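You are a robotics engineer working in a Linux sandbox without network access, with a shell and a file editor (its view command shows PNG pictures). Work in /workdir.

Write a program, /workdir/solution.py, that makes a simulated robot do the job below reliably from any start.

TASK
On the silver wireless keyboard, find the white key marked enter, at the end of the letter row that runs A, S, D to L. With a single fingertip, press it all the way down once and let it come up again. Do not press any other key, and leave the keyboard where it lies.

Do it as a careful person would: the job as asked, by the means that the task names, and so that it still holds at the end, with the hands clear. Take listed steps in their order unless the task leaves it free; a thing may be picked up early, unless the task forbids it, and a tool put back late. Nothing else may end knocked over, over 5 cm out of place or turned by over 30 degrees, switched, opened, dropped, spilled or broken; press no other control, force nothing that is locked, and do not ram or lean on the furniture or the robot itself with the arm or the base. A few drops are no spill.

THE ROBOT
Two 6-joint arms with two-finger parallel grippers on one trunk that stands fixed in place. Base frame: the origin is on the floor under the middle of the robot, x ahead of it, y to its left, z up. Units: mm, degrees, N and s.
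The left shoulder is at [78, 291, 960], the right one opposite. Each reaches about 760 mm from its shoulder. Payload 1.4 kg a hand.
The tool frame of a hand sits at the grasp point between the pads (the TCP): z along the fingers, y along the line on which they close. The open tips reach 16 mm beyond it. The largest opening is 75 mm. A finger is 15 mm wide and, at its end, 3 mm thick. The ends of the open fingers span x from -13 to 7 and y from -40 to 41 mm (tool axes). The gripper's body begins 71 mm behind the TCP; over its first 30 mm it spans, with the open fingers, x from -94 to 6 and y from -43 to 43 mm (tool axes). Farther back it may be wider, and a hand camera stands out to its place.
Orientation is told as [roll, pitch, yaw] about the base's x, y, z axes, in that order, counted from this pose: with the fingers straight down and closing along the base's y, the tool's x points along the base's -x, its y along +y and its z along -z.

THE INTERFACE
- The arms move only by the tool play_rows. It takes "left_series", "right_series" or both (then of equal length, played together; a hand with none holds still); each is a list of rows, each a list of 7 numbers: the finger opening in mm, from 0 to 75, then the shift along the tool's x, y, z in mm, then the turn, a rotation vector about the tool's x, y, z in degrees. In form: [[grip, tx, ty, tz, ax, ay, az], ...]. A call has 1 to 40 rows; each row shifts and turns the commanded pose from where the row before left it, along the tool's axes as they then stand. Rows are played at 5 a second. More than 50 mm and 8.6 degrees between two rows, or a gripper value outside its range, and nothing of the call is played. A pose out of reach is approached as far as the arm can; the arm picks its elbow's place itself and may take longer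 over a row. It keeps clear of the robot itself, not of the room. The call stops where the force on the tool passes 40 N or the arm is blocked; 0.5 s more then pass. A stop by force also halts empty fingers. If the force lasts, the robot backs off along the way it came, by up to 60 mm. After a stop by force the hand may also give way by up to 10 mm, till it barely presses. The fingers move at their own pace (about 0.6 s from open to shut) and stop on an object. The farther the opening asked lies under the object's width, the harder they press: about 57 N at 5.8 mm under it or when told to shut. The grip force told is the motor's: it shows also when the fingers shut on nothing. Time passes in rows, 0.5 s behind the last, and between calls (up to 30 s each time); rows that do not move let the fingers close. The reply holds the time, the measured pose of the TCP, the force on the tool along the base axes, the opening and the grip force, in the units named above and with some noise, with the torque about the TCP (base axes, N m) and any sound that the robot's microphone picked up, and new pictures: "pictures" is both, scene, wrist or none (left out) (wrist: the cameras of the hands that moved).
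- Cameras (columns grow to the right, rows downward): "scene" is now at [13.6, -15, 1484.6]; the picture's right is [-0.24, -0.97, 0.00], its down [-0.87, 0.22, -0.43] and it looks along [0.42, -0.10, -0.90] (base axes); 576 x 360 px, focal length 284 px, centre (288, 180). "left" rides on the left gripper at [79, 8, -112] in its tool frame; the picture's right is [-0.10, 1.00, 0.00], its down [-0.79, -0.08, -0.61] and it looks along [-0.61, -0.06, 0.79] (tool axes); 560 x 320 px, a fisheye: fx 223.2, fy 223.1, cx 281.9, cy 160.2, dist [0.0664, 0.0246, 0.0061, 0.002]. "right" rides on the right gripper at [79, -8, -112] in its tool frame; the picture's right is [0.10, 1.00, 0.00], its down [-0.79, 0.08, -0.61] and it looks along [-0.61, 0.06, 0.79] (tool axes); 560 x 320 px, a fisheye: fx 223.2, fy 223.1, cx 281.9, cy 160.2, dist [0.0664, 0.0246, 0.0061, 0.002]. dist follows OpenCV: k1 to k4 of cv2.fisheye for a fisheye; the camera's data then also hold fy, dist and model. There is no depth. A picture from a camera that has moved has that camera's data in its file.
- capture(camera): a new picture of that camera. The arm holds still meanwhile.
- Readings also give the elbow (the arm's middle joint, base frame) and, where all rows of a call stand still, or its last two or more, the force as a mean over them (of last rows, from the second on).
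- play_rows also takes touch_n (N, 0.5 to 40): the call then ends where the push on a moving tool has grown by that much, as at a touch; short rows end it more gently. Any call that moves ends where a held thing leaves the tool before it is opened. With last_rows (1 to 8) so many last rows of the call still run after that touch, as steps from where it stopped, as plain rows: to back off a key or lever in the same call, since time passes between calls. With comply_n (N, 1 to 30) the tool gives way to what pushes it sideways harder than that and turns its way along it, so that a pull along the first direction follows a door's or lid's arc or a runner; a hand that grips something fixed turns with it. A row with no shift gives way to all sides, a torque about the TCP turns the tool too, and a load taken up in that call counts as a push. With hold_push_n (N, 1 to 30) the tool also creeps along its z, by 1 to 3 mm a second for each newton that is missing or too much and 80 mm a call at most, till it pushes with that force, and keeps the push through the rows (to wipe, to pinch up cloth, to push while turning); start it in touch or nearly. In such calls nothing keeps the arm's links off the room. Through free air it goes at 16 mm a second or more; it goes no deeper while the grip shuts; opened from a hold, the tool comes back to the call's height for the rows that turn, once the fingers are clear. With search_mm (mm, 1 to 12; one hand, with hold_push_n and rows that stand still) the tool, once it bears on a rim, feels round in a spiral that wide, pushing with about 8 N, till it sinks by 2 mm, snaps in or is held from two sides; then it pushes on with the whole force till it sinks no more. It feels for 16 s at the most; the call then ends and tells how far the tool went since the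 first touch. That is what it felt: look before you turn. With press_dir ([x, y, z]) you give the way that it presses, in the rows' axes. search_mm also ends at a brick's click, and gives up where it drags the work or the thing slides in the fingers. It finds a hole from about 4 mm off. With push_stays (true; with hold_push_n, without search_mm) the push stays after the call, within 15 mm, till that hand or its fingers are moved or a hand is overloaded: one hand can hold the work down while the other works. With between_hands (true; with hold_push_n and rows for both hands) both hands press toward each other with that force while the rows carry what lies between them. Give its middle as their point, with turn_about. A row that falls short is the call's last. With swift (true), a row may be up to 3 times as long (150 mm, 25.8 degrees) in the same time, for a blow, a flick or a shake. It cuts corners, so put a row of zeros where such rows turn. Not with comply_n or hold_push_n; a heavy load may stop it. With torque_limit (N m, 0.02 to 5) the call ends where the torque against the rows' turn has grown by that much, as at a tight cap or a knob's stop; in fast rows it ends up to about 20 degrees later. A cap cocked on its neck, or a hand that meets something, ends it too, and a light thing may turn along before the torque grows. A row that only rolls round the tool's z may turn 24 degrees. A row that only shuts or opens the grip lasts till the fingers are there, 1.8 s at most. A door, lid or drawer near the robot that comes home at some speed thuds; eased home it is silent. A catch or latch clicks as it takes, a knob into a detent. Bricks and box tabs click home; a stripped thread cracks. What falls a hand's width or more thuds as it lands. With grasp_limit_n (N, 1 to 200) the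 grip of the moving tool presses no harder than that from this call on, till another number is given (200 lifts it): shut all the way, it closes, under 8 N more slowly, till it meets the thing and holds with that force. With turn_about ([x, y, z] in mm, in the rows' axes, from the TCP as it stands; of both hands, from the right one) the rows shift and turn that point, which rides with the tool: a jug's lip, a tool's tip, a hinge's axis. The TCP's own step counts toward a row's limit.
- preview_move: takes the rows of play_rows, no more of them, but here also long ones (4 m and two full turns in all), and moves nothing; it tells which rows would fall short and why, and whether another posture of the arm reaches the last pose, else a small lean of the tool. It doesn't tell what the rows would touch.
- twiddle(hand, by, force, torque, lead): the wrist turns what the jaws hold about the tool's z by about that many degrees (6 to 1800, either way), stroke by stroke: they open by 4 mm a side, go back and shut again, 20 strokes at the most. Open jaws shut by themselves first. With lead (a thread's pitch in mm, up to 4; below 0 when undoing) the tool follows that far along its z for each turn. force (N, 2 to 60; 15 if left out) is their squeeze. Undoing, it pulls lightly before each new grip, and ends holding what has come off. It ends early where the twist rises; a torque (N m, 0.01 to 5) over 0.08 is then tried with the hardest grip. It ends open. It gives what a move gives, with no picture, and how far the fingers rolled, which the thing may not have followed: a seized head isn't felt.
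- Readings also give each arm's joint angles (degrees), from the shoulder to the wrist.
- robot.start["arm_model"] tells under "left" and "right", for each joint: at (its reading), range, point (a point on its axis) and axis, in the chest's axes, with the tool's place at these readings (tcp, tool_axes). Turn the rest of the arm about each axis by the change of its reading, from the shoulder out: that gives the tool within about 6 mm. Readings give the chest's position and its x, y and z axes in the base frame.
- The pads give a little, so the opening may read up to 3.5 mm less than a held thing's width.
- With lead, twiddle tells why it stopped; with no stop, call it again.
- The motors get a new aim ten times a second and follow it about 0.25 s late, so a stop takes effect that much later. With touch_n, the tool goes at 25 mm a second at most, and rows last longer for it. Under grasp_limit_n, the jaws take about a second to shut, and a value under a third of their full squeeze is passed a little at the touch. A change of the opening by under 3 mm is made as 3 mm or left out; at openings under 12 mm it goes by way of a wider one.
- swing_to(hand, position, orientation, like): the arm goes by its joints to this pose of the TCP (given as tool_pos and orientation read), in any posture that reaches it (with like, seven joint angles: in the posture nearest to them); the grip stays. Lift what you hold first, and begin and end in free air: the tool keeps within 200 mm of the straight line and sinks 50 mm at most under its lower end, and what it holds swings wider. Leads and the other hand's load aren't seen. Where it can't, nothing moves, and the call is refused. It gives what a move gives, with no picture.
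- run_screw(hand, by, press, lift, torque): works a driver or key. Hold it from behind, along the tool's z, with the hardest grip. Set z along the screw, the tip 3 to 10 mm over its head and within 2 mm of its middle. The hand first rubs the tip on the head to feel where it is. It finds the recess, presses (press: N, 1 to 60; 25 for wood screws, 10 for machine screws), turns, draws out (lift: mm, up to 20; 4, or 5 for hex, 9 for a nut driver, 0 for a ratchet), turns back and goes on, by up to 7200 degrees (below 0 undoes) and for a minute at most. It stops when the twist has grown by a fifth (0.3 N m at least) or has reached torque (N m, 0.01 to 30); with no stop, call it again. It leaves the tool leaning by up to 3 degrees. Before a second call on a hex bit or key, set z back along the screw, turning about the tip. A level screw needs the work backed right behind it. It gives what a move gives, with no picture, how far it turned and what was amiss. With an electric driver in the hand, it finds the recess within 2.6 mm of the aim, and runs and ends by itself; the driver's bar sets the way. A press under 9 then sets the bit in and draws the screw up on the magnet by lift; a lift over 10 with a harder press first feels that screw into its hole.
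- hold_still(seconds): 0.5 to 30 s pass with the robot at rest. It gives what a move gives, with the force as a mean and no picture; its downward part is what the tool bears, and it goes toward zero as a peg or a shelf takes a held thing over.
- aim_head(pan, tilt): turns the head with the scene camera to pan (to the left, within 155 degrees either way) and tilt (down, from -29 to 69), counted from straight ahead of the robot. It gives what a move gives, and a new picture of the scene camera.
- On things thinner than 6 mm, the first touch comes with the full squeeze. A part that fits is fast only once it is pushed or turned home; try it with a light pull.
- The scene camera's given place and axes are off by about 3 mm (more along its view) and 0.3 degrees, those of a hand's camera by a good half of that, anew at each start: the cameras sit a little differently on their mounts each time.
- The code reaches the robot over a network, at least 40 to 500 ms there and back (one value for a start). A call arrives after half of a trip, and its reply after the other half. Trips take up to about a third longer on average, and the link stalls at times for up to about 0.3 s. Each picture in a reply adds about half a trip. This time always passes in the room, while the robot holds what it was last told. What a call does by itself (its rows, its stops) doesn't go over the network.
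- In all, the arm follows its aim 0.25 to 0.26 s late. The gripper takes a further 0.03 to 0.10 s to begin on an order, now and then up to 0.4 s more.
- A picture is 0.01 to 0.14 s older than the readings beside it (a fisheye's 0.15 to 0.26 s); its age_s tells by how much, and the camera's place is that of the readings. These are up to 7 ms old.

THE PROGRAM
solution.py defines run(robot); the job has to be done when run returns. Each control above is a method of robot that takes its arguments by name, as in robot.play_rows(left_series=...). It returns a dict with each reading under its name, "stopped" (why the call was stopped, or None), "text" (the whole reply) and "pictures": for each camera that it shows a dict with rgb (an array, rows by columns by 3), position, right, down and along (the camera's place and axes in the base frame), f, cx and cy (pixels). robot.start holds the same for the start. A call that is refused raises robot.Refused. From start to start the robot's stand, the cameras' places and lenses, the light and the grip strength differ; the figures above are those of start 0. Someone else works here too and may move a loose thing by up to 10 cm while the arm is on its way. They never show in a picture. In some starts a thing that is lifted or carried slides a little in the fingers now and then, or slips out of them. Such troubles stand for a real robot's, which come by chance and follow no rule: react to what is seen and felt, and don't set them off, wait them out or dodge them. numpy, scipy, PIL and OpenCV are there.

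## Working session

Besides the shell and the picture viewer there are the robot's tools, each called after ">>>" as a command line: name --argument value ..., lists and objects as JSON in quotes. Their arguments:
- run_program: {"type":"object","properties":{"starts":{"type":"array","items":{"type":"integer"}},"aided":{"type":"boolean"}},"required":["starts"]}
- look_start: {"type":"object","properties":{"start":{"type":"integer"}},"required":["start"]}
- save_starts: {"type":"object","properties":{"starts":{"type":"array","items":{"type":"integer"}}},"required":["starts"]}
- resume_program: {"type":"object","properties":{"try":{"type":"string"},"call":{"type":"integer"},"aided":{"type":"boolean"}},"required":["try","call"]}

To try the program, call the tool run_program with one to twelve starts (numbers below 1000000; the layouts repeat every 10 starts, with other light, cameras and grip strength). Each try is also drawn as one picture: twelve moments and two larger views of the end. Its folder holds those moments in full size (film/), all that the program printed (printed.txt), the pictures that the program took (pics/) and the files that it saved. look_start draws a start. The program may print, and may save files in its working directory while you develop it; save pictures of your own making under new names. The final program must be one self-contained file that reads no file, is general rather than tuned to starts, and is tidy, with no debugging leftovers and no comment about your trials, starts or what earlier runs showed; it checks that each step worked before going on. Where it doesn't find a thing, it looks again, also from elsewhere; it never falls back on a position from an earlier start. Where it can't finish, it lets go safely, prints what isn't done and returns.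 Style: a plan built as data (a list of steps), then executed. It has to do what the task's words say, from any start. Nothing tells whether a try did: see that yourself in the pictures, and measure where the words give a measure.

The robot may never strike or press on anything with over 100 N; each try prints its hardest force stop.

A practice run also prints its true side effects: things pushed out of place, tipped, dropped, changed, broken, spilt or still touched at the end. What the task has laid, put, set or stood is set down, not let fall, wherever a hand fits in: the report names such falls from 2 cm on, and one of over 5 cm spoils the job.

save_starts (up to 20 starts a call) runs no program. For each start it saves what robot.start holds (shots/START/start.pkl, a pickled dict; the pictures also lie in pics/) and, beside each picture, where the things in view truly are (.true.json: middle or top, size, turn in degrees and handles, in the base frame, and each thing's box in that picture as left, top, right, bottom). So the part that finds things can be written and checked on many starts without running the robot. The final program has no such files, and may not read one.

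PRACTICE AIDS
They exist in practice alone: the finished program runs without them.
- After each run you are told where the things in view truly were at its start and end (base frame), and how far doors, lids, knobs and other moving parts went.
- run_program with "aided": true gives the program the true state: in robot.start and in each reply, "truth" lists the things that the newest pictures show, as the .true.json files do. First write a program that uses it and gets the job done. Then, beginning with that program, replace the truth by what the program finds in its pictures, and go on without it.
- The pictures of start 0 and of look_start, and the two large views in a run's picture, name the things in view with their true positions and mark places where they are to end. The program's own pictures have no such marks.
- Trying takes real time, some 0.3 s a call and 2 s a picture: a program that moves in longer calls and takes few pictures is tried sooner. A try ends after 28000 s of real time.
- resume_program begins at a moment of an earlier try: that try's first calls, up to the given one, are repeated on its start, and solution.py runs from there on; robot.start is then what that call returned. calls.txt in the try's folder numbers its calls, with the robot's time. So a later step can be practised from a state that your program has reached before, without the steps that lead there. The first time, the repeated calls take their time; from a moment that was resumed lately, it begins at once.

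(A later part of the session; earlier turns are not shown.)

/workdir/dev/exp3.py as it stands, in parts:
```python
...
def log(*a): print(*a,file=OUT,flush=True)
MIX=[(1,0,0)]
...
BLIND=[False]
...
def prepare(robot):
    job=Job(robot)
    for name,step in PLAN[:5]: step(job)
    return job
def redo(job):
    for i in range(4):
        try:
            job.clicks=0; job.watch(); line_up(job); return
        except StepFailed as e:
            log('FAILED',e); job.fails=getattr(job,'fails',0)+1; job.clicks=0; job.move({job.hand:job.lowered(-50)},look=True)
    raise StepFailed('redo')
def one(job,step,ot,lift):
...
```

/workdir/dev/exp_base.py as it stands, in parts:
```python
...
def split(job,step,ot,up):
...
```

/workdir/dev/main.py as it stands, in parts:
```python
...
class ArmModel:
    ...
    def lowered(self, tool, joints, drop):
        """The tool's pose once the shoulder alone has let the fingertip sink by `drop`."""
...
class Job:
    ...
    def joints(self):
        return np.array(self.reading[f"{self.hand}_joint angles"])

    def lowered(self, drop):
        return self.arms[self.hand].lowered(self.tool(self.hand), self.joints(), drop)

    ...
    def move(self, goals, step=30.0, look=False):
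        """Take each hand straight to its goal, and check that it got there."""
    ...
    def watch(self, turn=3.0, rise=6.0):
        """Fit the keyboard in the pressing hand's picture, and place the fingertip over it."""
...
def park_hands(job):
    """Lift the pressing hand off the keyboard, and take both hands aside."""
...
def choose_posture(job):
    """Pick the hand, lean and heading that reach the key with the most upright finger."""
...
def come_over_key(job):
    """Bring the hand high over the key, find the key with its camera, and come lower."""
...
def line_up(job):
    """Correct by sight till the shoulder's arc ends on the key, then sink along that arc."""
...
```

```bash
cd /workdir; cat dev/main.py
```

```text
"""Tap the enter key of the compact keyboard once, with a single fingertip.

The keyboard is found by its pattern of keys, first with the head camera and then with the camera
of the pressing hand. That hand stays open and leans forward, so that only its lower finger can
touch. It is steered over the key by sight and taps by turning the shoulder alone: with the other
joints at rest, their friction neither eases the key up mid-stroke nor drags the keyboard.

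Units: mm and degrees. Keyboard axes: u to the right along the rows, v away from the typist and
w up, counted from the middle of the enter key.
"""
import itertools

import cv2
import numpy as np
from scipy.ndimage import gaussian_filter1d, map_coordinates
from scipy.optimize import brentq, least_squares
from scipy.spatial.transform import Rotation

# The keyboard: each row's depth and key widths in pitches, from the space bar's row to the back.
KEY_ROWS = [
    (1.0, [1.5, 1.5, 8, 1, 1, 1]),
    (1.0, [2.25] + [1] * 10 + [1.75]),
    (1.0, [1.75] + [1] * 10 + [2.25]),  # caps, A S D F G H J K L ; enter
    (1.0, [1.5] + [1] * 11 + [1.5]),
    (1.0, [1] * 12 + [2]),
    (0.6, [1] * 14),
]
ENTER_ROW = 2
KEY_PITCH, ROW_PITCH, KEY_GAP = 19.5, 18.75, 3.0
KEY_TOP, KEY_TRAVEL = 1.6, 1.6  # the tops stand this far over the dark gaps, and sink this far
KEY_SLOPE = 4.0

# The hand: the end of the pressing finger in tool axes, and its outline (y, z) about that end.
OPENING = 75.0
FINGERTIP = np.array([6.0, -39.2, 16.0])
FINGER_OUTLINE = np.array([[-3.6, -15.0], [-1.2, -0.8], [1.2, -0.8], [5.4, -15.0]])
FINGERS_DOWN = np.diag([-1.0, 1.0, -1.0])
SHOULDER, ELBOW = 1, 3
PARKED = {"left": [290.0, 320.0, 1000.0], "right": [290.0, -300.0, 1000.0]}

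# The search: the middle of the space in the arms' reach, and the views to try on it.
WORKSPACE = np.array([550.0, 0.0, 750.0])
LOOKS = [("scene", (0, 54)), ("scene", (14, 48)), ("scene", (-14, 60)),
         ("left", (400, 130, 930)), ("right", (400, -130, 930))]
MAP_STEP = 2.0
CHANCE_MATCH, MIN_MATCH = 30.0, 12.0  # what clutter scores at best, and the lead needed over it

# The press: heights of the fingertip over the key, and where on the key it has to land (u, v).
FIRST_LOOK, LINE_UP_FROM, HOVER, TOO_LOW = 95.0, 45.0, 13.0, 6.0
AIM, AIM_WITHIN, LAND_WITHIN = np.array([[1.5, 1.0], [4.0, 2.0], [7.0, 3.0]])
OVERTRAVEL = 15.0  # the soft joints turn this into a push of about 3 N
TAP_STEP, LIFT = 7.5, 50.0
LEANS = range(35, 61, 5)
ATTEMPTS = 4


class StepFailed(Exception):
    """A step's check did not hold."""


# ---------------------------------------------------------------- geometry

def euler(order, angles):
    return Rotation.from_euler(order, angles, degrees=True).as_matrix()


def rotation(vector):
    return Rotation.from_rotvec(vector, degrees=True).as_matrix()


def rotation_vector(matrix):
    return Rotation.from_matrix(matrix).as_rotvec(degrees=True)


class Frame:
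    """An origin and three axes (the columns of a matrix)."""

    def __init__(self, origin, axes):
        self.origin, self.axes = np.asarray(origin, float), np.asarray(axes, float)

    def out(self, points):
        return np.asarray(points) @ self.axes.T + self.origin

    def into(self, points):
        return (np.asarray(points) - self.origin) @ self.axes

    def step_to(self, other):
        """The shift and turn, in this frame's axes, that lead to the other frame."""
        return np.r_[self.into(other.origin), rotation_vector(self.axes.T @ other.axes)]

    def stepped(self, step):
        return Frame(self.out(step[:3]), self.axes @ rotation(step[3:]))

    def shifted(self, shift):
        return Frame(self.origin + shift, self.axes)


def lying_axes(yaw):
    """The axes of a keyboard on a level top; at yaw 0 it faces the robot."""
    return euler("z", yaw - 90) @ euler("x", KEY_SLOPE)


def yaw_of(board):
    return np.degrees(np.arctan2(board.axes[0, 0], -board.axes[1, 0]))


def plane_grid(low, high, step):
    u, v = np.meshgrid(np.arange(low[0], high[0], step), np.arange(low[1], high[1], step))
    return np.stack([u, v, np.zeros_like(u)], -1)


def blur(image, sigma):
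    return cv2.GaussianBlur(image.astype(np.float32), (0, 0), sigma)


# ---------------------------------------------------------------- sight

class View:
    """A picture that can be sampled at points of the base frame."""

    def __init__(self, picture):
        self.data = picture
        axes = np.c_[picture["right"], picture["down"], picture["along"]]
        self.camera = Frame(picture["position"], Rotation.from_matrix(axes).as_matrix())
        self.grey = picture["rgb"].astype(np.float32).mean(2)

    def sample(self, points):
        """The brightness at the points; NaN outside the picture."""
        x, y, z = np.moveaxis(self.camera.into(points), -1, 0)
        data = self.data
        if data.get("model") == "fisheye":
            radius = np.hypot(x, y) + 1e-9
            angle = np.arctan2(radius, z)
            scale = angle * np.polyval([*data["dist"][::-1], 1], angle ** 2) / radius
        else:
            scale = 1 / np.maximum(z, 1e-3)
        rows = data["cy"] + data.get("fy", data["f"]) * scale * y
        columns = data["cx"] + data["f"] * scale * x
        return map_coordinates(self.grey, [rows, columns], order=1, cval=np.nan)

    def detail(self, points):
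        """The fine detail on a grid of points, evened out for light; and where they are in view."""
        grey = self.sample(points)
        seen = np.isfinite(grey)
        level = np.log(np.nan_to_num(grey) + 20) * seen
        mean = blur(level, 5 / MAP_STEP) / (blur(seen, 5 / MAP_STEP) + 1e-6)
        fine = blur((level - mean) * seen, 1 / MAP_STEP)
        return fine / np.sqrt(blur(fine ** 2, 8 / MAP_STEP) + 0.02 ** 2), seen.astype(np.float32)


class KeyPattern:
    """White keys between dark gaps: finds where this pattern lies in a view."""

    HALF_SIZE, FINE_STEP = 165.0, 0.5

    def __init__(self):
        cells, front = [], -(ENTER_ROW + 0.5) * ROW_PITCH
        home = KEY_ROWS[ENTER_ROW][1]
        for depth, widths in KEY_ROWS:
            edges = (np.cumsum([0] + widths) - sum(home) + home[-1] / 2) * KEY_PITCH
            cells += [(a, front, b, front + depth * ROW_PITCH) for a, b in zip(edges, edges[1:])]
            front += depth * ROW_PITCH
        cells = np.array(cells)
        low, high = cells[:, :2].min(0), cells[:, 2:].max(0)
        self.middle = np.r_[(low + high) / 2, 0]

        gaps = [(u, (v0 + v1) / 2, 0, 1, 0, 0) for u, v0, _, v1 in cells if u > low[0]]
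        gaps += [(u, v, 0, 0, 1, 0) for v in np.unique(cells[:, 1])[1:]
                 for u in np.arange(low[0] + 9, high[0] - 6, 12)]
        self.gap_at, self.gap_across = np.hsplit(np.array(gaps), 2)

        self.square = plane_grid([-self.HALF_SIZE] * 2, [self.HALF_SIZE] * 2, MAP_STEP)
        ticks = np.arange(-self.HALF_SIZE, self.HALF_SIZE, self.FINE_STEP)
        u, v = ticks + self.middle[0], ticks + self.middle[1]
        image = np.full((len(v), len(u)), 0.8)
        layers = [([np.r_[low, high]], 5.0, 0.55), (cells, 0.5, 0.0), (cells, -KEY_GAP / 2, 1.0)]
        for boxes, grow, shade in layers:
            for u0, v0, u1, v1 in boxes:
                image[np.ix_((v > v0 - grow) & (v < v1 + grow),
                             (u > u0 - grow) & (u < u1 + grow))] = shade
        self.image = blur(image, 1.5 / self.FINE_STEP) - blur(image, 5 / self.FINE_STEP)

    def template(self, yaw):
        at = (self.square @ euler("z", yaw) + self.HALF_SIZE) / self.FINE_STEP
        image = map_coordinates(self.image, [at[..., 1], at[..., 0]], order=1)
        return image / np.linalg.norm(image)

    def search(self, view, guess, reach, yaws, heights):
        """The best match, and its keyboard frame, within `reach` of a guess."""
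        templates = [(yaw, self.template(yaw)) for yaw in yaws]
        grid = plane_grid([-reach - self.HALF_SIZE] * 2, [reach + self.HALF_SIZE] * 2, MAP_STEP)
        ray = guess.origin - view.camera.origin
        best = -np.inf, guess
        for height in heights:
            plane = Frame(guess.out(self.middle) + ray * height / (ray @ guess.axes[:, 2]), guess.axes)
            detail, seen = view.detail(plane.out(grid))
            for yaw, template in templates:
                agreement = cv2.matchTemplate(detail, template, cv2.TM_CCORR)
                share_in_view = cv2.matchTemplate(seen, template ** 2, cv2.TM_CCORR)
                _, match, _, at = cv2.minMaxLoc(agreement - CHANCE_MATCH * share_in_view)
                if match > best[0]:
                    middle = plane.stepped([*(np.array(at) * MAP_STEP - reach), 0, 0, 0, yaw])
                    best = match, Frame(middle.out(-self.middle), middle.axes)
        return best

    def find_gaps(self, view, board, span):
        """Where each gap shows within `span` of its place; which are found, and which in view."""
        step, flank = 0.25, 12
        across = np.arange(-span - step * flank, span + step * (flank + 0.5), step)
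        lengthwise = np.linspace(-4, 4, 9)[:, None] * np.cross(self.gap_across, [0, 0, 1])[:, None]
        lines = self.gap_at[:, None] + across[:, None] * self.gap_across[:, None]
        profiles = view.sample(board.out(lines[:, :, None] + lengthwise[:, None])).mean(2)
        in_view = np.isfinite(profiles).all(1)
        profiles = gaussian_filter1d(np.nan_to_num(profiles), 3, axis=1)
        before, centre, after = profiles[:, :-2 * flank], profiles[:, flank:-flank], profiles[:, 2 * flank:]
        dark = centre < 0.97 * np.minimum(before, after) - 2
        dip = ((before + after) / 2 - centre) * dark
        weight = np.maximum(dip - 0.8 * dip.max(1, keepdims=True), 0)
        offset = weight @ across[flank:-flank] / (weight.sum(1) + 1e-9)
        return self.gap_at + offset[:, None] * self.gap_across, in_view & dark.any(1), in_view

    def refine(self, view, board):
        """The frame fitted to the gaps; which gaps it fits, and which are in view."""
        for span in (5.0, 4.0, 3.0, 2.5):
            points, found, in_view = self.find_gaps(view, board, span)
            if found.sum() < 15:
                return board, np.zeros_like(found), in_view
            rays = board.out(points) - view.camera.origin

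            def misses(step):
                frame = board.stepped(step)
                eye, sight = frame.into(view.camera.origin), rays @ frame.axes
                hits = eye - sight * eye[2] / sight[:, 2:]
                return ((hits - self.gap_at) * self.gap_across).sum(1) * found

            fit = least_squares(misses, np.zeros(6), loss="cauchy", f_scale=span / 6)
            board = board.stepped(fit.x)
        return board, found & (np.abs(fit.fun) < 1), in_view


class FingerFinder:
    """Finds the dark fingertip in a hand's pictures, which cancels the camera's mounting error."""

    SHIFTS = plane_grid([-5, -8], [5.1, 8.1], 0.2)[..., [2, 0, 1]].reshape(-1, 3)

    def __init__(self):
        points, outward = [], []
        for a, b in zip(FINGER_OUTLINE, FINGER_OUTLINE[1:]):
            y, z = (b - a) / np.linalg.norm(b - a)
            points += [[0, *point] for point in np.linspace(a, b, 8)]
            outward += [[0, -z, y]] * 8
        self.outline, self.outward = FINGERTIP + points, np.array(outward)
        self.contrast = np.zeros(len(self.SHIFTS))

    def update(self, view, tool):
        """The fingertip in tool axes, by all pictures so far; None while it does not stand out."""
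        edge = self.outline + self.SHIFTS[:, None]
        outside, inside = (np.log(view.sample(tool.out(edge + side * self.outward)) + 20)
                           for side in (0.9, -0.9))
        self.contrast += (outside - inside).mean(1)
        if self.contrast.max() < 0.15:
            return None
        shift = self.SHIFTS[self.contrast.argmax()]
        ray = FINGERTIP - tool.into(view.camera.origin)
        return FINGERTIP + shift - ray * (shift @ ray) / (ray @ ray)


# ---------------------------------------------------------------- the arms

class ArmModel:
    """One arm's joints, from the robot's own description."""

    def __init__(self, start, hand):
        self.model = start["arm_model"][hand]
        self.chest = Frame(start["chest position"], np.transpose(start["chest axes"]))
        self.limits = np.array(self.model["range"], float)
        self.moving = self.limits[:, 0] < self.limits[:, 1]

    def tool(self, joints):
        model = self.model
        origin, axes = np.array(model["tcp"]), np.transpose(model["tool_axes"])
        turns = rotation(np.array(model["axis"]) * (joints - np.array(model["at"]))[:, None])
        for turn, point in zip(turns[::-1], np.array(model["point"])[::-1]):
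            origin, axes = point + turn @ (origin - point), turn @ axes
        return Frame(self.chest.out(origin), self.chest.axes @ axes)

    def solve(self, goal):
        """Joint angles for a tool pose, well inside their ranges; None where there are none."""
        joints = np.array(self.model["at"], float)
        low, high = (self.limits[self.moving] + [8, -8]).T

        def miss(angles):
            joints[self.moving] = angles
            return self.tool(joints).step_to(goal) * [1, 1, 1, 3, 3, 3]

        fit = least_squares(miss, np.clip(joints[self.moving], low, high), bounds=(low, high), max_nfev=40)
        return joints if np.linalg.norm(miss(fit.x)) < 1 else None

    def lowered(self, tool, joints, drop):
        """The tool's pose once the shoulder alone has let the fingertip sink by `drop`."""
        here = self.tool(joints)

        def swung(angle):
            return tool.stepped(here.step_to(self.tool(joints + angle * np.eye(len(joints))[SHOULDER])))

        return swung(brentq(lambda a: (swung(a).out(FINGERTIP) - tool.out(FINGERTIP))[2] + drop, -25, 25))


def straight_path(start, goal, rows):
    turn = start.step_to(goal)[3:]
    return [Frame(start.origin + part * (goal.origin - start.origin), start.axes @ rotation(part * turn))
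            for part in np.linspace(0, 1, rows + 1)]


class Job:
    """The robot, and what is known of the keyboard and the pressing hand."""

    def __init__(self, robot):
        self.robot, self.reading = robot, robot.start
        self.arms = {hand: ArmModel(robot.start, hand) for hand in PARKED}
        self.pattern = KeyPattern()
        self.board = None       # the keyboard's frame, as last seen
        self.hand = None        # the pressing hand, while it is out over the keyboard
        self.over_key = None    # that hand's pose for lining up, as a step from the keyboard's frame
        self.finger = None
        self.tip = None         # the fingertip in keyboard axes, as last seen
        self.overtravel = OVERTRAVEL
        self.clicks = 0

    def tool(self, hand):
        return Frame(self.reading[f"{hand}_tool_pos"],
                     euler("xyz", self.reading[f"{hand}_orientation"]) @ FINGERS_DOWN)

    def joints(self):
        return np.array(self.reading[f"{self.hand}_joint angles"])

    def lowered(self, drop):
        return self.arms[self.hand].lowered(self.tool(self.hand), self.joints(), drop)

    def play(self, paths, look=False):
        """Play a list of poses for each hand, then rest for a sharp picture."""
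        series = {f"{hand}_series": [[OPENING, *a.step_to(b).tolist()]
                                     for a, b in zip(path, path[1:] + path[-1:] * 2)]
                  for hand, path in paths.items()}
        near_keys = self.tip is not None and self.tip[2] < 2 * LINE_UP_FROM / 3
        self.reading = self.robot.play_rows(**series, pictures="wrist" if look else "none")
        if near_keys:
            self.clicks += str(self.reading.get("heard")).count("click")
        self.tip = None
        if self.reading["stopped"]:
            raise StepFailed(f"the arm was stopped: {self.reading['stopped']}")

    def move(self, goals, step=30.0, look=False):
        """Take each hand straight to its goal, and check that it got there."""
        ways = np.array([self.tool(hand).step_to(goal) for hand, goal in goals.items()]).reshape(-1, 2, 3)
        rows = int((np.linalg.norm(ways, axis=2) / [step, 6.0]).max()) + 1
        self.play({hand: straight_path(self.tool(hand), goal, rows) for hand, goal in goals.items()}, look)
        for hand, goal in goals.items():
            if np.linalg.norm(self.tool(hand).origin - goal.origin) > 45:
                raise StepFailed(f"the {hand} hand did not reach its goal")

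    def watch(self, turn=3.0, rise=6.0):
        """Fit the keyboard in the pressing hand's picture, and place the fingertip over it."""
        view, tool = View(self.reading["pictures"][self.hand]), self.tool(self.hand)
        board = self.board
        for yaws, heights in ((np.arange(-turn, turn + 1, 3), np.arange(-rise, rise + 1, 6)), ([0], [0])):
            _, board = self.pattern.search(view, board, 130, yaws, heights)
            board, fitted, in_view = self.pattern.refine(view, board)
        round_enter = np.linalg.norm(self.pattern.gap_at, axis=1) < 35
        if fitted.sum() < max(25, 0.85 * in_view.sum()) or fitted[round_enter].mean() < 0.7:
            raise StepFailed("the hand's camera does not show the keys round enter")
        if np.linalg.norm(board.origin - self.board.origin) > 55:
            raise StepFailed("the keyboard is no longer where it was seen")
        fingertip = self.finger.update(view, tool)
        self.board = board
        self.tip = board.into(tool.out(FINGERTIP if fingertip is None else fingertip)) - [0, 0, KEY_TOP]


# ---------------------------------------------------------------- the steps

def park_hands(job):
    """Lift the pressing hand off the keyboard, and take both hands aside."""
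    if job.hand:
        lift = job.lowered(-LIFT)
        job.move({job.hand: lift})
        job.hand = None
    job.move({hand: Frame(place, FINGERS_DOWN) for hand, place in PARKED.items()})


def find_keyboard(job):
    """Look with the head, and if need be with the hands, till the key pattern shows."""
    for camera, aim in LOOKS:
        if camera == "scene":
            job.reading = job.robot.aim_head(pan=aim[0], tilt=aim[1])
        else:
            job.move({camera: Frame(aim, FINGERS_DOWN)}, look=True)
        view = View(job.reading["pictures"][camera])
        if camera != "scene":
            park_hands(job)
        level = Frame(WORKSPACE, euler("z", -90))
        _, rough = job.pattern.search(view, level, 340, np.arange(-45, 46, 3), np.arange(-100, 101, 20))
        rough = Frame(rough.origin, lying_axes(yaw_of(rough)))
        match, job.board = job.pattern.search(view, rough, 50, np.arange(-3, 4), np.arange(-24, 25, 6))
        if match > MIN_MATCH:
            print(f"enter key seen at {job.board.origin.round()}")
            return
    raise StepFailed("no camera shows the keyboard")


def choose_posture(job):
    """Pick the hand, lean and heading that reach the key with the most upright finger."""
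    board = Frame(job.board.origin, lying_axes(yaw_of(job.board)))
    hands = ("right", "left") if board.origin[1] < 50 else ("left", "right")
    for bend, lean, hand, heading in itertools.product((55, 32), LEANS, hands, (10, 22, -5, -20)):
        axes = euler("zyz", [-90, -lean, yaw_of(board) + heading]) @ FINGERS_DOWN
        on_key = Frame(board.out([*AIM, KEY_TOP]) - axes @ FINGERTIP, axes)
        joints = job.arms[hand].solve(on_key)
        if joints is not None and joints[ELBOW] > bend:
            job.over_key = board.step_to(job.arms[hand].lowered(on_key, joints, -LINE_UP_FROM))
            job.hand, job.board, job.finger = hand, board, FingerFinder()
            print(f"pressing with the {hand} hand, leaning {lean} degrees")
            return
    raise StepFailed("the enter key is out of reach")


def come_over_key(job):
    """Bring the hand high over the key, find the key with its camera, and come lower."""
    goal = job.board.stepped(job.over_key)
    job.move({job.hand: goal.shifted([0, 0, FIRST_LOOK - LINE_UP_FROM + 30])})
    job.move({job.hand: goal.shifted([0, 0, FIRST_LOOK - LINE_UP_FROM])}, step=15, look=True)
    level = job.board
    job.watch(turn=12, rise=36)
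    way = level.into(goal.out(FINGERTIP)) - [0, 0, KEY_TOP] - job.tip
    job.move({job.hand: job.tool(job.hand).shifted(level.axes @ way)}, step=15, look=True)
    job.watch()


def line_up(job):
    """Correct by sight till the shoulder's arc ends on the key, then sink along that arc."""
    sinking = False
    for _ in range(30):
        if job.clicks:
            raise StepFailed("a key clicked before the tap")
        height, level = job.tip[2], lying_axes(yaw_of(job.board))
        fall = job.lowered(height).out(FINGERTIP) - job.tool(job.hand).out(FINGERTIP)
        miss = AIM - (job.tip + fall @ level)[:2]
        on_course = (np.abs(miss) < (LAND_WITHIN if height < HOVER + 6 else AIM_WITHIN)).all()
        if on_course and sinking and TOO_LOW < height < HOVER + 3:
            return
        if height < (TOO_LOW + 4 if on_course else HOVER):
            goal = job.lowered(-LIFT)
        elif on_course:
            goal = job.lowered(max(0.6 * (height - HOVER), 4.0))
        else:
            drop = 0.6 * (height - HOVER - 8 - np.linalg.norm(miss))
            goal = job.lowered(max(drop, 0.0)).shifted(level @ [*miss, 0])
        shoulder = job.joints()[SHOULDER]
        job.move({job.hand: goal}, step=8, look=True)
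        job.watch()
        sinking = on_course and job.tip[2] < height and abs(job.joints()[SHOULDER] - shoulder) > 0.15
    raise StepFailed("the fingertip would not settle over the key")


def tap(job):
    """Press the key to its stop and lift again within one call; its click confirms the press."""
    depth = job.tip[2] + KEY_TRAVEL + job.overtravel
    down = np.linspace(0, depth, round(depth / TAP_STEP) + 1)
    up = np.linspace(depth, -LIFT, 4)[1:]
    job.play({job.hand: [job.lowered(drop) for drop in (*down, *up)]}, look=True)
    if job.clicks == 0:
        job.overtravel += 6
        raise StepFailed("the key did not click")
    if job.clicks > 1:
        raise StepFailed(f"{job.clicks} clicks were heard instead of one")


def check_release(job):
    """See that the finger is off the key and that the keyboard has stayed."""
    before = job.board
    job.watch()
    if job.tip[2] < TOO_LOW:
        raise StepFailed("the finger is not clear of the key")
    if np.linalg.norm(before.into(job.board.origin)[:2]) > 15:
        raise StepFailed("the keyboard has shifted")


PLAN = [
    ("clear the view", park_hands),
    ("find the keyboard", find_keyboard),
    ("choose a posture", choose_posture),
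    ("come over the enter key", come_over_key),
    ("line the fingertip up", line_up),
    ("tap the key", tap),
    ("check that the key is let go", check_release),
    ("take the hands away", park_hands),
]


def execute(job, plan):
    """Run the steps in order; tell whether all of them held."""
    for name, step in plan:
        try:
            step(job)
        except (StepFailed, job.robot.Refused) as reason:
            print(f"could not {name}: {reason}")
            return False
    return True


def run(robot):
    job = Job(robot)
    for _ in range(ATTEMPTS):
        if execute(job, PLAN):
            print("done: enter was pressed once and let up")
            return
        if job.clicks:
            break
    execute(job, PLAN[-1:])
    print("not confirmed: a key clicked, so none is pressed again" if job.clicks
          else "not done: enter has not been pressed")
```

```bash
cd /workdir; cat dev/exp3.py; echo ------; cat dev/e14.py; echo -----; cat dev/showU.py; ls runs | tail -20
```

```text
np.set_printoptions(precision=1,suppress=True,linewidth=220)
OUT=open('exp.txt','w')
def log(*a): print(*a,file=OUT,flush=True)
MIX=[(1,0,0)]
def mixed(job,drop,mix):
    arm=job.arms[job.hand]; q=np.array(job.reading[job.hand+'_joint angles']); here=arm.tool(q); tool=job.tool(job.hand)
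    d=np.zeros(7)
    for j,w in zip((1,3,4),mix):
        d[j]=w/((here.out(FINGERTIP)-arm.tool(q+0.1*np.eye(7)[j]).out(FINGERTIP))[2]/0.1)
    return tool.stepped(here.step_to(arm.tool(q+drop*d)))
Job.lowered=lambda job,drop: mixed(job,drop,MIX[0])
_watch,_play=Job.watch,Job.play
BLIND=[False]
def play(job,paths,look=False): _play(job,paths,look and not BLIND[0])
def watch(job,*a,**k):
    if BLIND[0]: job.tip=job.board.into(job.tool(job.hand).out(job.ftip))-[0,0,KEY_TOP]
    else:
        _watch(job,*a,**k); job.ftip=job.tool(job.hand).into(job.board.out(job.tip+[0,0,KEY_TOP]))
Job.watch,Job.play=watch,play
def keyval(job):
    return {t['name'][:5]:round(t['now'],2) for t in job.reading.get('truth',[]) if abs(t.get('now',0))>0.01}
def prepare(robot):
    job=Job(robot)
    for name,step in PLAN[:5]: step(job)
    return job
def redo(job):
    for i in range(4):
        try:
            job.clicks=0; job.watch(); line_up(job); return
        except StepFailed as e:
            log('FAILED',e); job.fails=getattr(job,'fails',0)+1; job.clicks=0; job.move({job.hand:job.lowered(-50)},look=True)
    raise StepFailed('redo')
def one(job,step,ot,lift):
    depth=job.tip[2]+KEY_TRAVEL+ot; job.clicks=0; t0=job.tip.copy()
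    job.play({job.hand:[job.lowered(d) for d in np.linspace(0,depth,round(depth/step)+1)]}); c1=job.clicks
    job.watch(); kv=keyval(job); t1=job.tip.copy()
    top=mixed(job,-ot-42,lift); end=job.lowered(-ot-45); low=job.lowered(-ot-22)
    path=[mixed(job,-d,lift) for d in np.linspace(0,ot+42,3)]+straight_path(top,end,2)[1:]+straight_path(end,low,3)[1:]
    job.play({job.hand:path},look=True); c2=job.clicks-c1
    log('TAP',MIX[0],step,ot,lift,c1,c2,kv,t0,t1)
    return c1,c2,kv,t1
def sweep(robot,variants,reps,block=5):
    job=prepare(robot); res={}
    for k in range(reps//block):
        for v in variants:
            mix,step,ot,lift=v; MIX[0]=mix
            BLIND[0]=False; job.clicks=0; job.move({job.hand:job.lowered(-30)},look=True); job.watch(); BLIND[0]=True
            for i in range(block):
                redo(job); res.setdefault(v,[]).append(one(job,step,ot,lift))
    for v,r in res.items():
        t=np.array([x[3] for x in r])
        print(*v,'down0',sum(x[0]==0 for x in r),'down2',sum(x[0]>1 for x in r),'up',sum(x[1]>0 for x in r),'part',sum(x[2].get('enter',0)<1.5 for x in r),'other',sum(len(set(x[2])-{'enter'}) for x in r),'v %.1f %.1f'%(t[:,1].mean(),t[:,1].std()))
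    print('fails',getattr(job,'fails',0)); BLIND[0]=False
    park_hands(job)
------
def run(robot):
    global LEANS
    job=prepare(robot); L=(0.4,0.45,0.15)
    try:
        for k in range(2):
            for lean in (40,50,58):
                BLIND[0]=False; MIX[0]=(1,0,0); job.clicks=0
                LEANS=[lean]; job.move({job.hand:job.lowered(-80)}); job.tip=None
                choose_posture(job); come_over_key(job); line_up(job); log('LEAN',lean,job.joints())
                for mix in ((1,0,0),(.8,.2,0))*2:
                    MIX[0]=mix; job.watch(); BLIND[0]=True
                    for i in range(4):
                        redo(job); one(job,2,15,L)
                    BLIND[0]=False; job.clicks=0; job.move({job.hand:job.lowered(3)},look=True)
    except StepFailed as e: print(e); return
    BLIND[0]=False; MIX[0]=(1,0,0); park_hands(job)
-----
import re,sys,ast,collections,numpy as np
tot=collections.defaultdict(list)
for f in sys.argv[1:]:
    res=collections.defaultdict(list); lean=None
    for l in open(f):
        if l.startswith('LEAN'): lean=l.split()[1]
        m=re.match(r'TAP (\(.*?\)) (\S+) (\S+) (\(.*?\)) (\d) (\d) (\{.*\}) \[(.*?)\] \[(.*?)\]',l)
        if not m: continue
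        kv=ast.literal_eval(m[7]); k=f"{lean} {m[1].replace(' ','')} {m[2]}/{m[3]}"
        r=(int(m[5]),int(m[6]),kv.get('enter',0),bool(set(kv)-{'enter'})); res[k].append(r); tot[k].append(r)
    print(f.split('/')[1],' | '.join(f"{len(v)}:"+','.join(f"{a}{b}"+(f"@{c}" if c<1.5 else '')+'!'*d for a,b,c,d in v if (a,b,d)!=(1,0,False) or c<1.5) for k,v in sorted(res.items())))
for k,v in sorted(tot.items()): print(k,'n',len(v),'double',sum(a>1 for a,*_ in v),'none',sum(a==0 for a,*_ in v),'up',sum(x[1]>0 for x in v),'partial',sum(x[2]<1.5 for x in v),'other',sum(x[3] for x in v))
010_start102
010_start103
010_start107
011_start107
012_start102
012_start103
012_start107
013_start102
013_start107
014_start102
014_start107
015_start107
016_start107
016_start113
016_start117
017_start107
017_start113
017_start123
017_start127
017_start133
```

```bash
cd /workdir; ls dev runs; grep -l "touch_n\|hold_push" dev/*.py; for d in runs/*; do echo $d $(grep -c "touch_n" $d/calls.txt) $(grep -c "hold_push" $d/calls.txt) $(wc -l < $d/calls.txt); done; cat dev/e13.py; cat dev/showT.py
```

```text
dev:
base.py
e10.py
e11.py
e12.py
e13.py
e14.py
e2.py
e3.py
e4.py
e5.py
e6.py
e7.py
e8.py
e9.py
exp2.py
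exp3.py
exp_base.py
kin.py
main.py
main_finger.py
main_v1.py
main_v2.py
mont.py
showR.py
showT.py
showU.py
t1.py
t2.py
t3.py
t4.py
t5.py
vis.py
wrap.py

runs:
002_start3
003_start0
004_start0
005_start0
006_start100
006_start101
006_start102
006_start103
007_start103
008_start102
008_start103
009_start101
009_start102
009_start103
010_start102
010_start103
010_start107
011_start107
012_start102
012_start103
012_start107
013_start102
013_start107
014_start102
014_start107
015_start107
016_start107
016_start113
016_start117
017_start107
017_start113
017_start123
017_start127
017_start133
dev/e12.py
dev/e2.py
runs/002_start3
runs/003_start0 0 0 16
runs/004_start0 0 0 38
runs/005_start0 0 0 53
runs/006_start100 0 0 10
runs/006_start101 0 0 10
runs/006_start102 0 0 10
runs/006_start103 0 0 20
runs/007_start103 0 0 7
runs/008_start102 0 0 32
runs/008_start103 0 0 42
runs/009_start101 0 0 92
runs/009_start102 0 0 90
runs/009_start103 0 0 100
runs/010_start102 0 0 117
runs/010_start103 0 0 149
runs/010_start107 0 0 132
runs/011_start107 0 0 78
runs/012_start102 0 0 114
runs/012_start103 0 0 102
runs/012_start107 0 0 116
runs/013_start102 0 0 24
runs/013_start107 0 0 26
runs/014_start102 0 0 113
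runs/014_start107 0 0 120
runs/015_start107 0 0 198
runs/016_start107 0 0 512
runs/016_start113 0 0 713
runs/016_start117 0 0 531
runs/017_start107 0 0 241
runs/017_start113 0 0 259
runs/017_start123 0 0 258
runs/017_start127 0 0 122
runs/017_start133 0 0 246
def run(robot):
    L=(0.4,0.45,0.15)
    sweep(robot,[((1,0,0),2,14,L),((.5,.5,0),2,14,L),((.5,.25,.25),2,14,L),((.6,0,.4),2,14,L),((.5,.25,.25),4,14,L),((0,1,0),2,14,L)],25)
import re,sys,ast,itertools,numpy as np
for f in sys.argv[1:]:
    print(f); L=open(f).read().splitlines(); out=[]
    for l in L:
        m=re.match(r'TAP (\(.*?\)) (\S+) (\S+) (\(.*?\)) (\d) (\d) (\{.*\}) \[(.*?)\] \[(.*?)\]',l)
        if not m: out.append(('F','F')); continue
        kv=ast.literal_eval(m[7]); t1=list(map(float,m[9].split()))
        out.append((m[1]+m[2]+'/'+m[3],f"{m[5]}{m[6]}"+('' if kv.get('enter',0)>1.55 else f"@{kv.get('enter',0)}")+('!' if set(kv)-{'enter'} else '')+f"[{t1[1]:.0f},{t1[2]:.0f}]"))
    for k,g in itertools.groupby(out,key=lambda x:x[0]): print('  ',k.replace(' ',''),*[x[1] for x in g])grep: runs/002_start3/calls.txt: No such file or directory
grep: runs/002_start3/calls.txt: No such file or directory
bash: runs/002_start3/calls.txt: No such file or directory
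```

```bash
cd /workdir; cat dev/e12.py; echo ----; cat dev/e2.py; echo; cat dev/exp2.py; head -20 runs/015_start107/calls.txt; cat runs/015_start107/printed.txt | tail -30; cat runs/014_start107/printed.txt | tail
```

```text
def run(robot):
    job=Job(Spy(robot))
    for name,step in PLAN[:4]: step(job)
    job.move({job.hand:job.lowered(-60)})
    h=job.hand; arm=job.arms[h]; R=[]
    q0=np.array(job.reading[h+'_joint angles'])
    def seq(tag,dq,n,**kw):
        dq=np.array(dq,float); ks=list(range(n))+list(range(n,-1,-1))
        for a,b in zip(ks,ks[1:]):
            row=[75,*arm.tool(q0+a*dq).step_to(arm.tool(q0+b*dq)).tolist()]
            r=job.robot.r.play_rows(**{h+'_series':[row,[75,0,0,0,0,0,0]]},**kw); job.reading=r
            R.append((tag,b*dq,np.array(r[h+'_joint angles'])-q0,r[h+'_tool_pos']))
    seq('wr0.1',[0,0,0,0,.1,0,0],18)
    seq('wr0.6',[0,0,0,0,.6,0,0],9)
    seq('wr1.5',[0,0,0,0,1.5,0,0],5)
    seq('sh0.05',[0,.05,0,0,0,0,0],18)
    seq('roll1',[0,0,0,0,0,0,1.],9)
    seq('el0.3',[0,0,0,.3,0,0,0],12)
    seq('elwr0.2',[0,0,0,.2,-.2,0,0],15)
    seq('sh0.1touch',[0,.1,0,0,0,0,0],9,touch_n=20)
    pickle.dump(R,open('R.pkl','wb'))
    park_hands(job)
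----
def run(robot):
    A,board,tip=setup(robot)
    n=FLAT[:,2]
    for i in range(16):
        A.go(A.p-n*(2 if i<3 or i>10 else 1),tag=f'dn{i}',pictures='wrist',still=2)
        board,tip=A.see(board)
    for i in range(8):
        A.go(A.p+n*5,tag=f'up{i}',pictures='wrist',still=2)
        board,tip=A.see(board)
    A.go(A.p+n*30,pictures='wrist'); board,tip=A.see(board)
    for h in (18,12,8):
        A.go(A.p+FLAT@([0,0,h]-tip),step=8,tag=f'h{h}',pictures='wrist')
        board,tip=A.see(board)
    d=A.R.T@n
    rows=[[75,*map(float,-d*3),0,0,0]]*10+[[75,*map(float,d*20),0,0,0]]*2
    r=robot.play_rows(right_series=rows,touch_n=4,last_rows=2,pictures='wrist'); A.note(r,'tap'); print(r['text']); print({k:v for k,v in r.items() if k not in('text','pictures','truth')})
    board,tip=A.see(board)
    pickle.dump(LOG,open('log.pkl','wb'))


import pickle
np.set_printoptions(precision=1,suppress=True,linewidth=220)
OUT=open('exp.txt','w')
def log(*a): print(*a,file=OUT,flush=True)
_watch,_refine=Job.watch,KeyPattern.refine
_S={}
def refine(s,*a):
    b,f,v=_refine(s,*a); _S['fit']=(int(f.sum()),int(v.sum())); return b,f,v
def keyval(job):
    return {t['name'][:5]:round(t['now'],2) for t in job.reading.get('truth',[]) if abs(t.get('now',0))>0.01}
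def watch(job,*a,**k):
    try: _watch(job,*a,**k)
    except StepFailed as e:
        log('WATCH FAILED',e,_S); raise
    r=job.reading
    log('   tip',job.tip,'board',job.board.origin,_S['fit'],'fs',job.finger.SHIFTS[job.finger.contrast.argmax()][1:],'q',np.array(r[job.hand+'_joint angles'])[[0,1,3,4,5,6]],r[job.hand+'_opening'],r.get('heard') or '',keyval(job) or '')
Job.watch,KeyPattern.refine=watch,refine
def prepare(robot):
    job=Job(robot)
    for name,step in PLAN[:5]: step(job)
    return job
def grip(job,gs,look=False):
    job.reading=r=job.robot.play_rows(**{job.hand+'_series':[[float(min(g,75))]+[0]*6 for g in gs]},pictures='wrist' if look else 'none')
    if r['stopped']: print('STOPPED',r['stopped'][:60])
    return str(r.get('heard')).count('click')
def wide(job,depth): return OPENING+(job.tip[2]+depth)/-job.stroke[2]
1 2.1 s play_rows
2 3.7 s aim_head
3 9.0 s play_rows
4 10.6 s play_rows
5 13.1 s play_rows
6 15.1 s play_rows
7 16.3 s play_rows
8 17.6 s play_rows
9 18.9 s play_rows
10 20.1 s play_rows
11 21.3 s play_rows
12 22.6 s play_rows
13 23.8 s play_rows
14 25.0 s play_rows
15 26.2 s play_rows
16 27.4 s play_rows
17 28.7 s play_rows
18 29.9 s play_rows
19 31.2 s play_rows
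20 32.5 s play_rows
enter key seen at [623. -12. 756.]
pressing with the right hand, leaning 40 degrees
enter key seen at [621. -12. 759.]
pressing with the right hand, leaning 40 degrees
('down', 1) 1 1 1 1 1 1 1 1 2 1 1 1 1 1 1
('down', 1.6) 1 1 1 2 2 1 1 1 1 1 1 1 1 1 1
('down', 2.5) 1 1 1 1 1 1 1 1 1 2 1 1 1 1 1
('up', 2) 2 1 2 0 2 0 1 0 1 1 0 2 0 1 1
('up', 6) 0 0 0 0 0 0 0 0 0 0 0 0 1 0 0
('up', 20) 0 0 0 1 0 0 0 1 0 1 0 1 0 0 0
```

```bash
cd /workdir; cat > dev/e15.py <<'E'
def run(robot):
    global LEANS
    job=prepare(robot); rng=np.random.default_rng(int(abs(robot.start['left_tool_pos'][0])*10))
    D=[(1,0,0),(.9,.1,0),(.8,.2,0),(.8,.1,.1)]; U=[(0.4,0.45,0.15),(0.15,0.6,0.25),(0.3,0.3,0.4)]
    try:
        for k in range(3):
            for lean in (40,32):
                BLIND[0]=False; MIX[0]=(1,0,0); job.clicks=0
                LEANS=[lean]; job.move({job.hand:job.lowered(-80)}); job.tip=None
                choose_posture(job); come_over_key(job); line_up(job); log('LEAN',lean,job.joints())
                for m in rng.permutation(4):
                    MIX[0]=D[m]; job.watch(); BLIND[0]=True
                    for i in range(6):
                        redo(job); one(job,2,15,U[i%3])
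                    BLIND[0]=False; job.clicks=0; job.move({job.hand:job.lowered(3)},look=True)
    except StepFailed as e: print(e); return
    BLIND[0]=False; MIX[0]=(1,0,0); park_hands(job)
E
cat > dev/showV.py <<'E'
import re,sys,ast,collections,numpy as np
R=[]
for f in sys.argv[1:]:
    lean=None
    for l in open(f):
        if l.startswith('LEAN'): lean=l.split()[1]
        m=re.match(r'TAP (\(.*?\)) (\S+) (\S+) (\(.*?\)) (\d) (\d) (\{.*\}) \[(.*?)\] \[(.*?)\]',l)
        if not m: continue
        kv=ast.literal_eval(m[7])
        R.append(dict(start=f.split('/')[1],lean=lean,down=m[1].replace(' ','')+m[2]+'/'+m[3],up=m[4].replace(' ',''),c1=int(m[5]),c2=int(m[6]),e=kv.get('enter',0),o=bool(set(kv)-{'enter'})))
for keys in (['start'],['lean'],['down'],['up'],['lean','down']):
    g=collections.defaultdict(list)
    for r in R: g[tuple(r[k] for k in keys)].append(r)
    for k,v in sorted(g.items()): print(*k,'n',len(v),'dbl',sum(r['c1']>1 for r in v),'none',sum(r['c1']==0 for r in v),'up',sum(r['c2']>0 for r in v),'part',sum(r['e']<1.5 for r in v),'oth',sum(r['o'] for r in v))
    print()
E
cat dev/main.py dev/exp3.py dev/e15.py > solution.py
```

```text
(no output)
```

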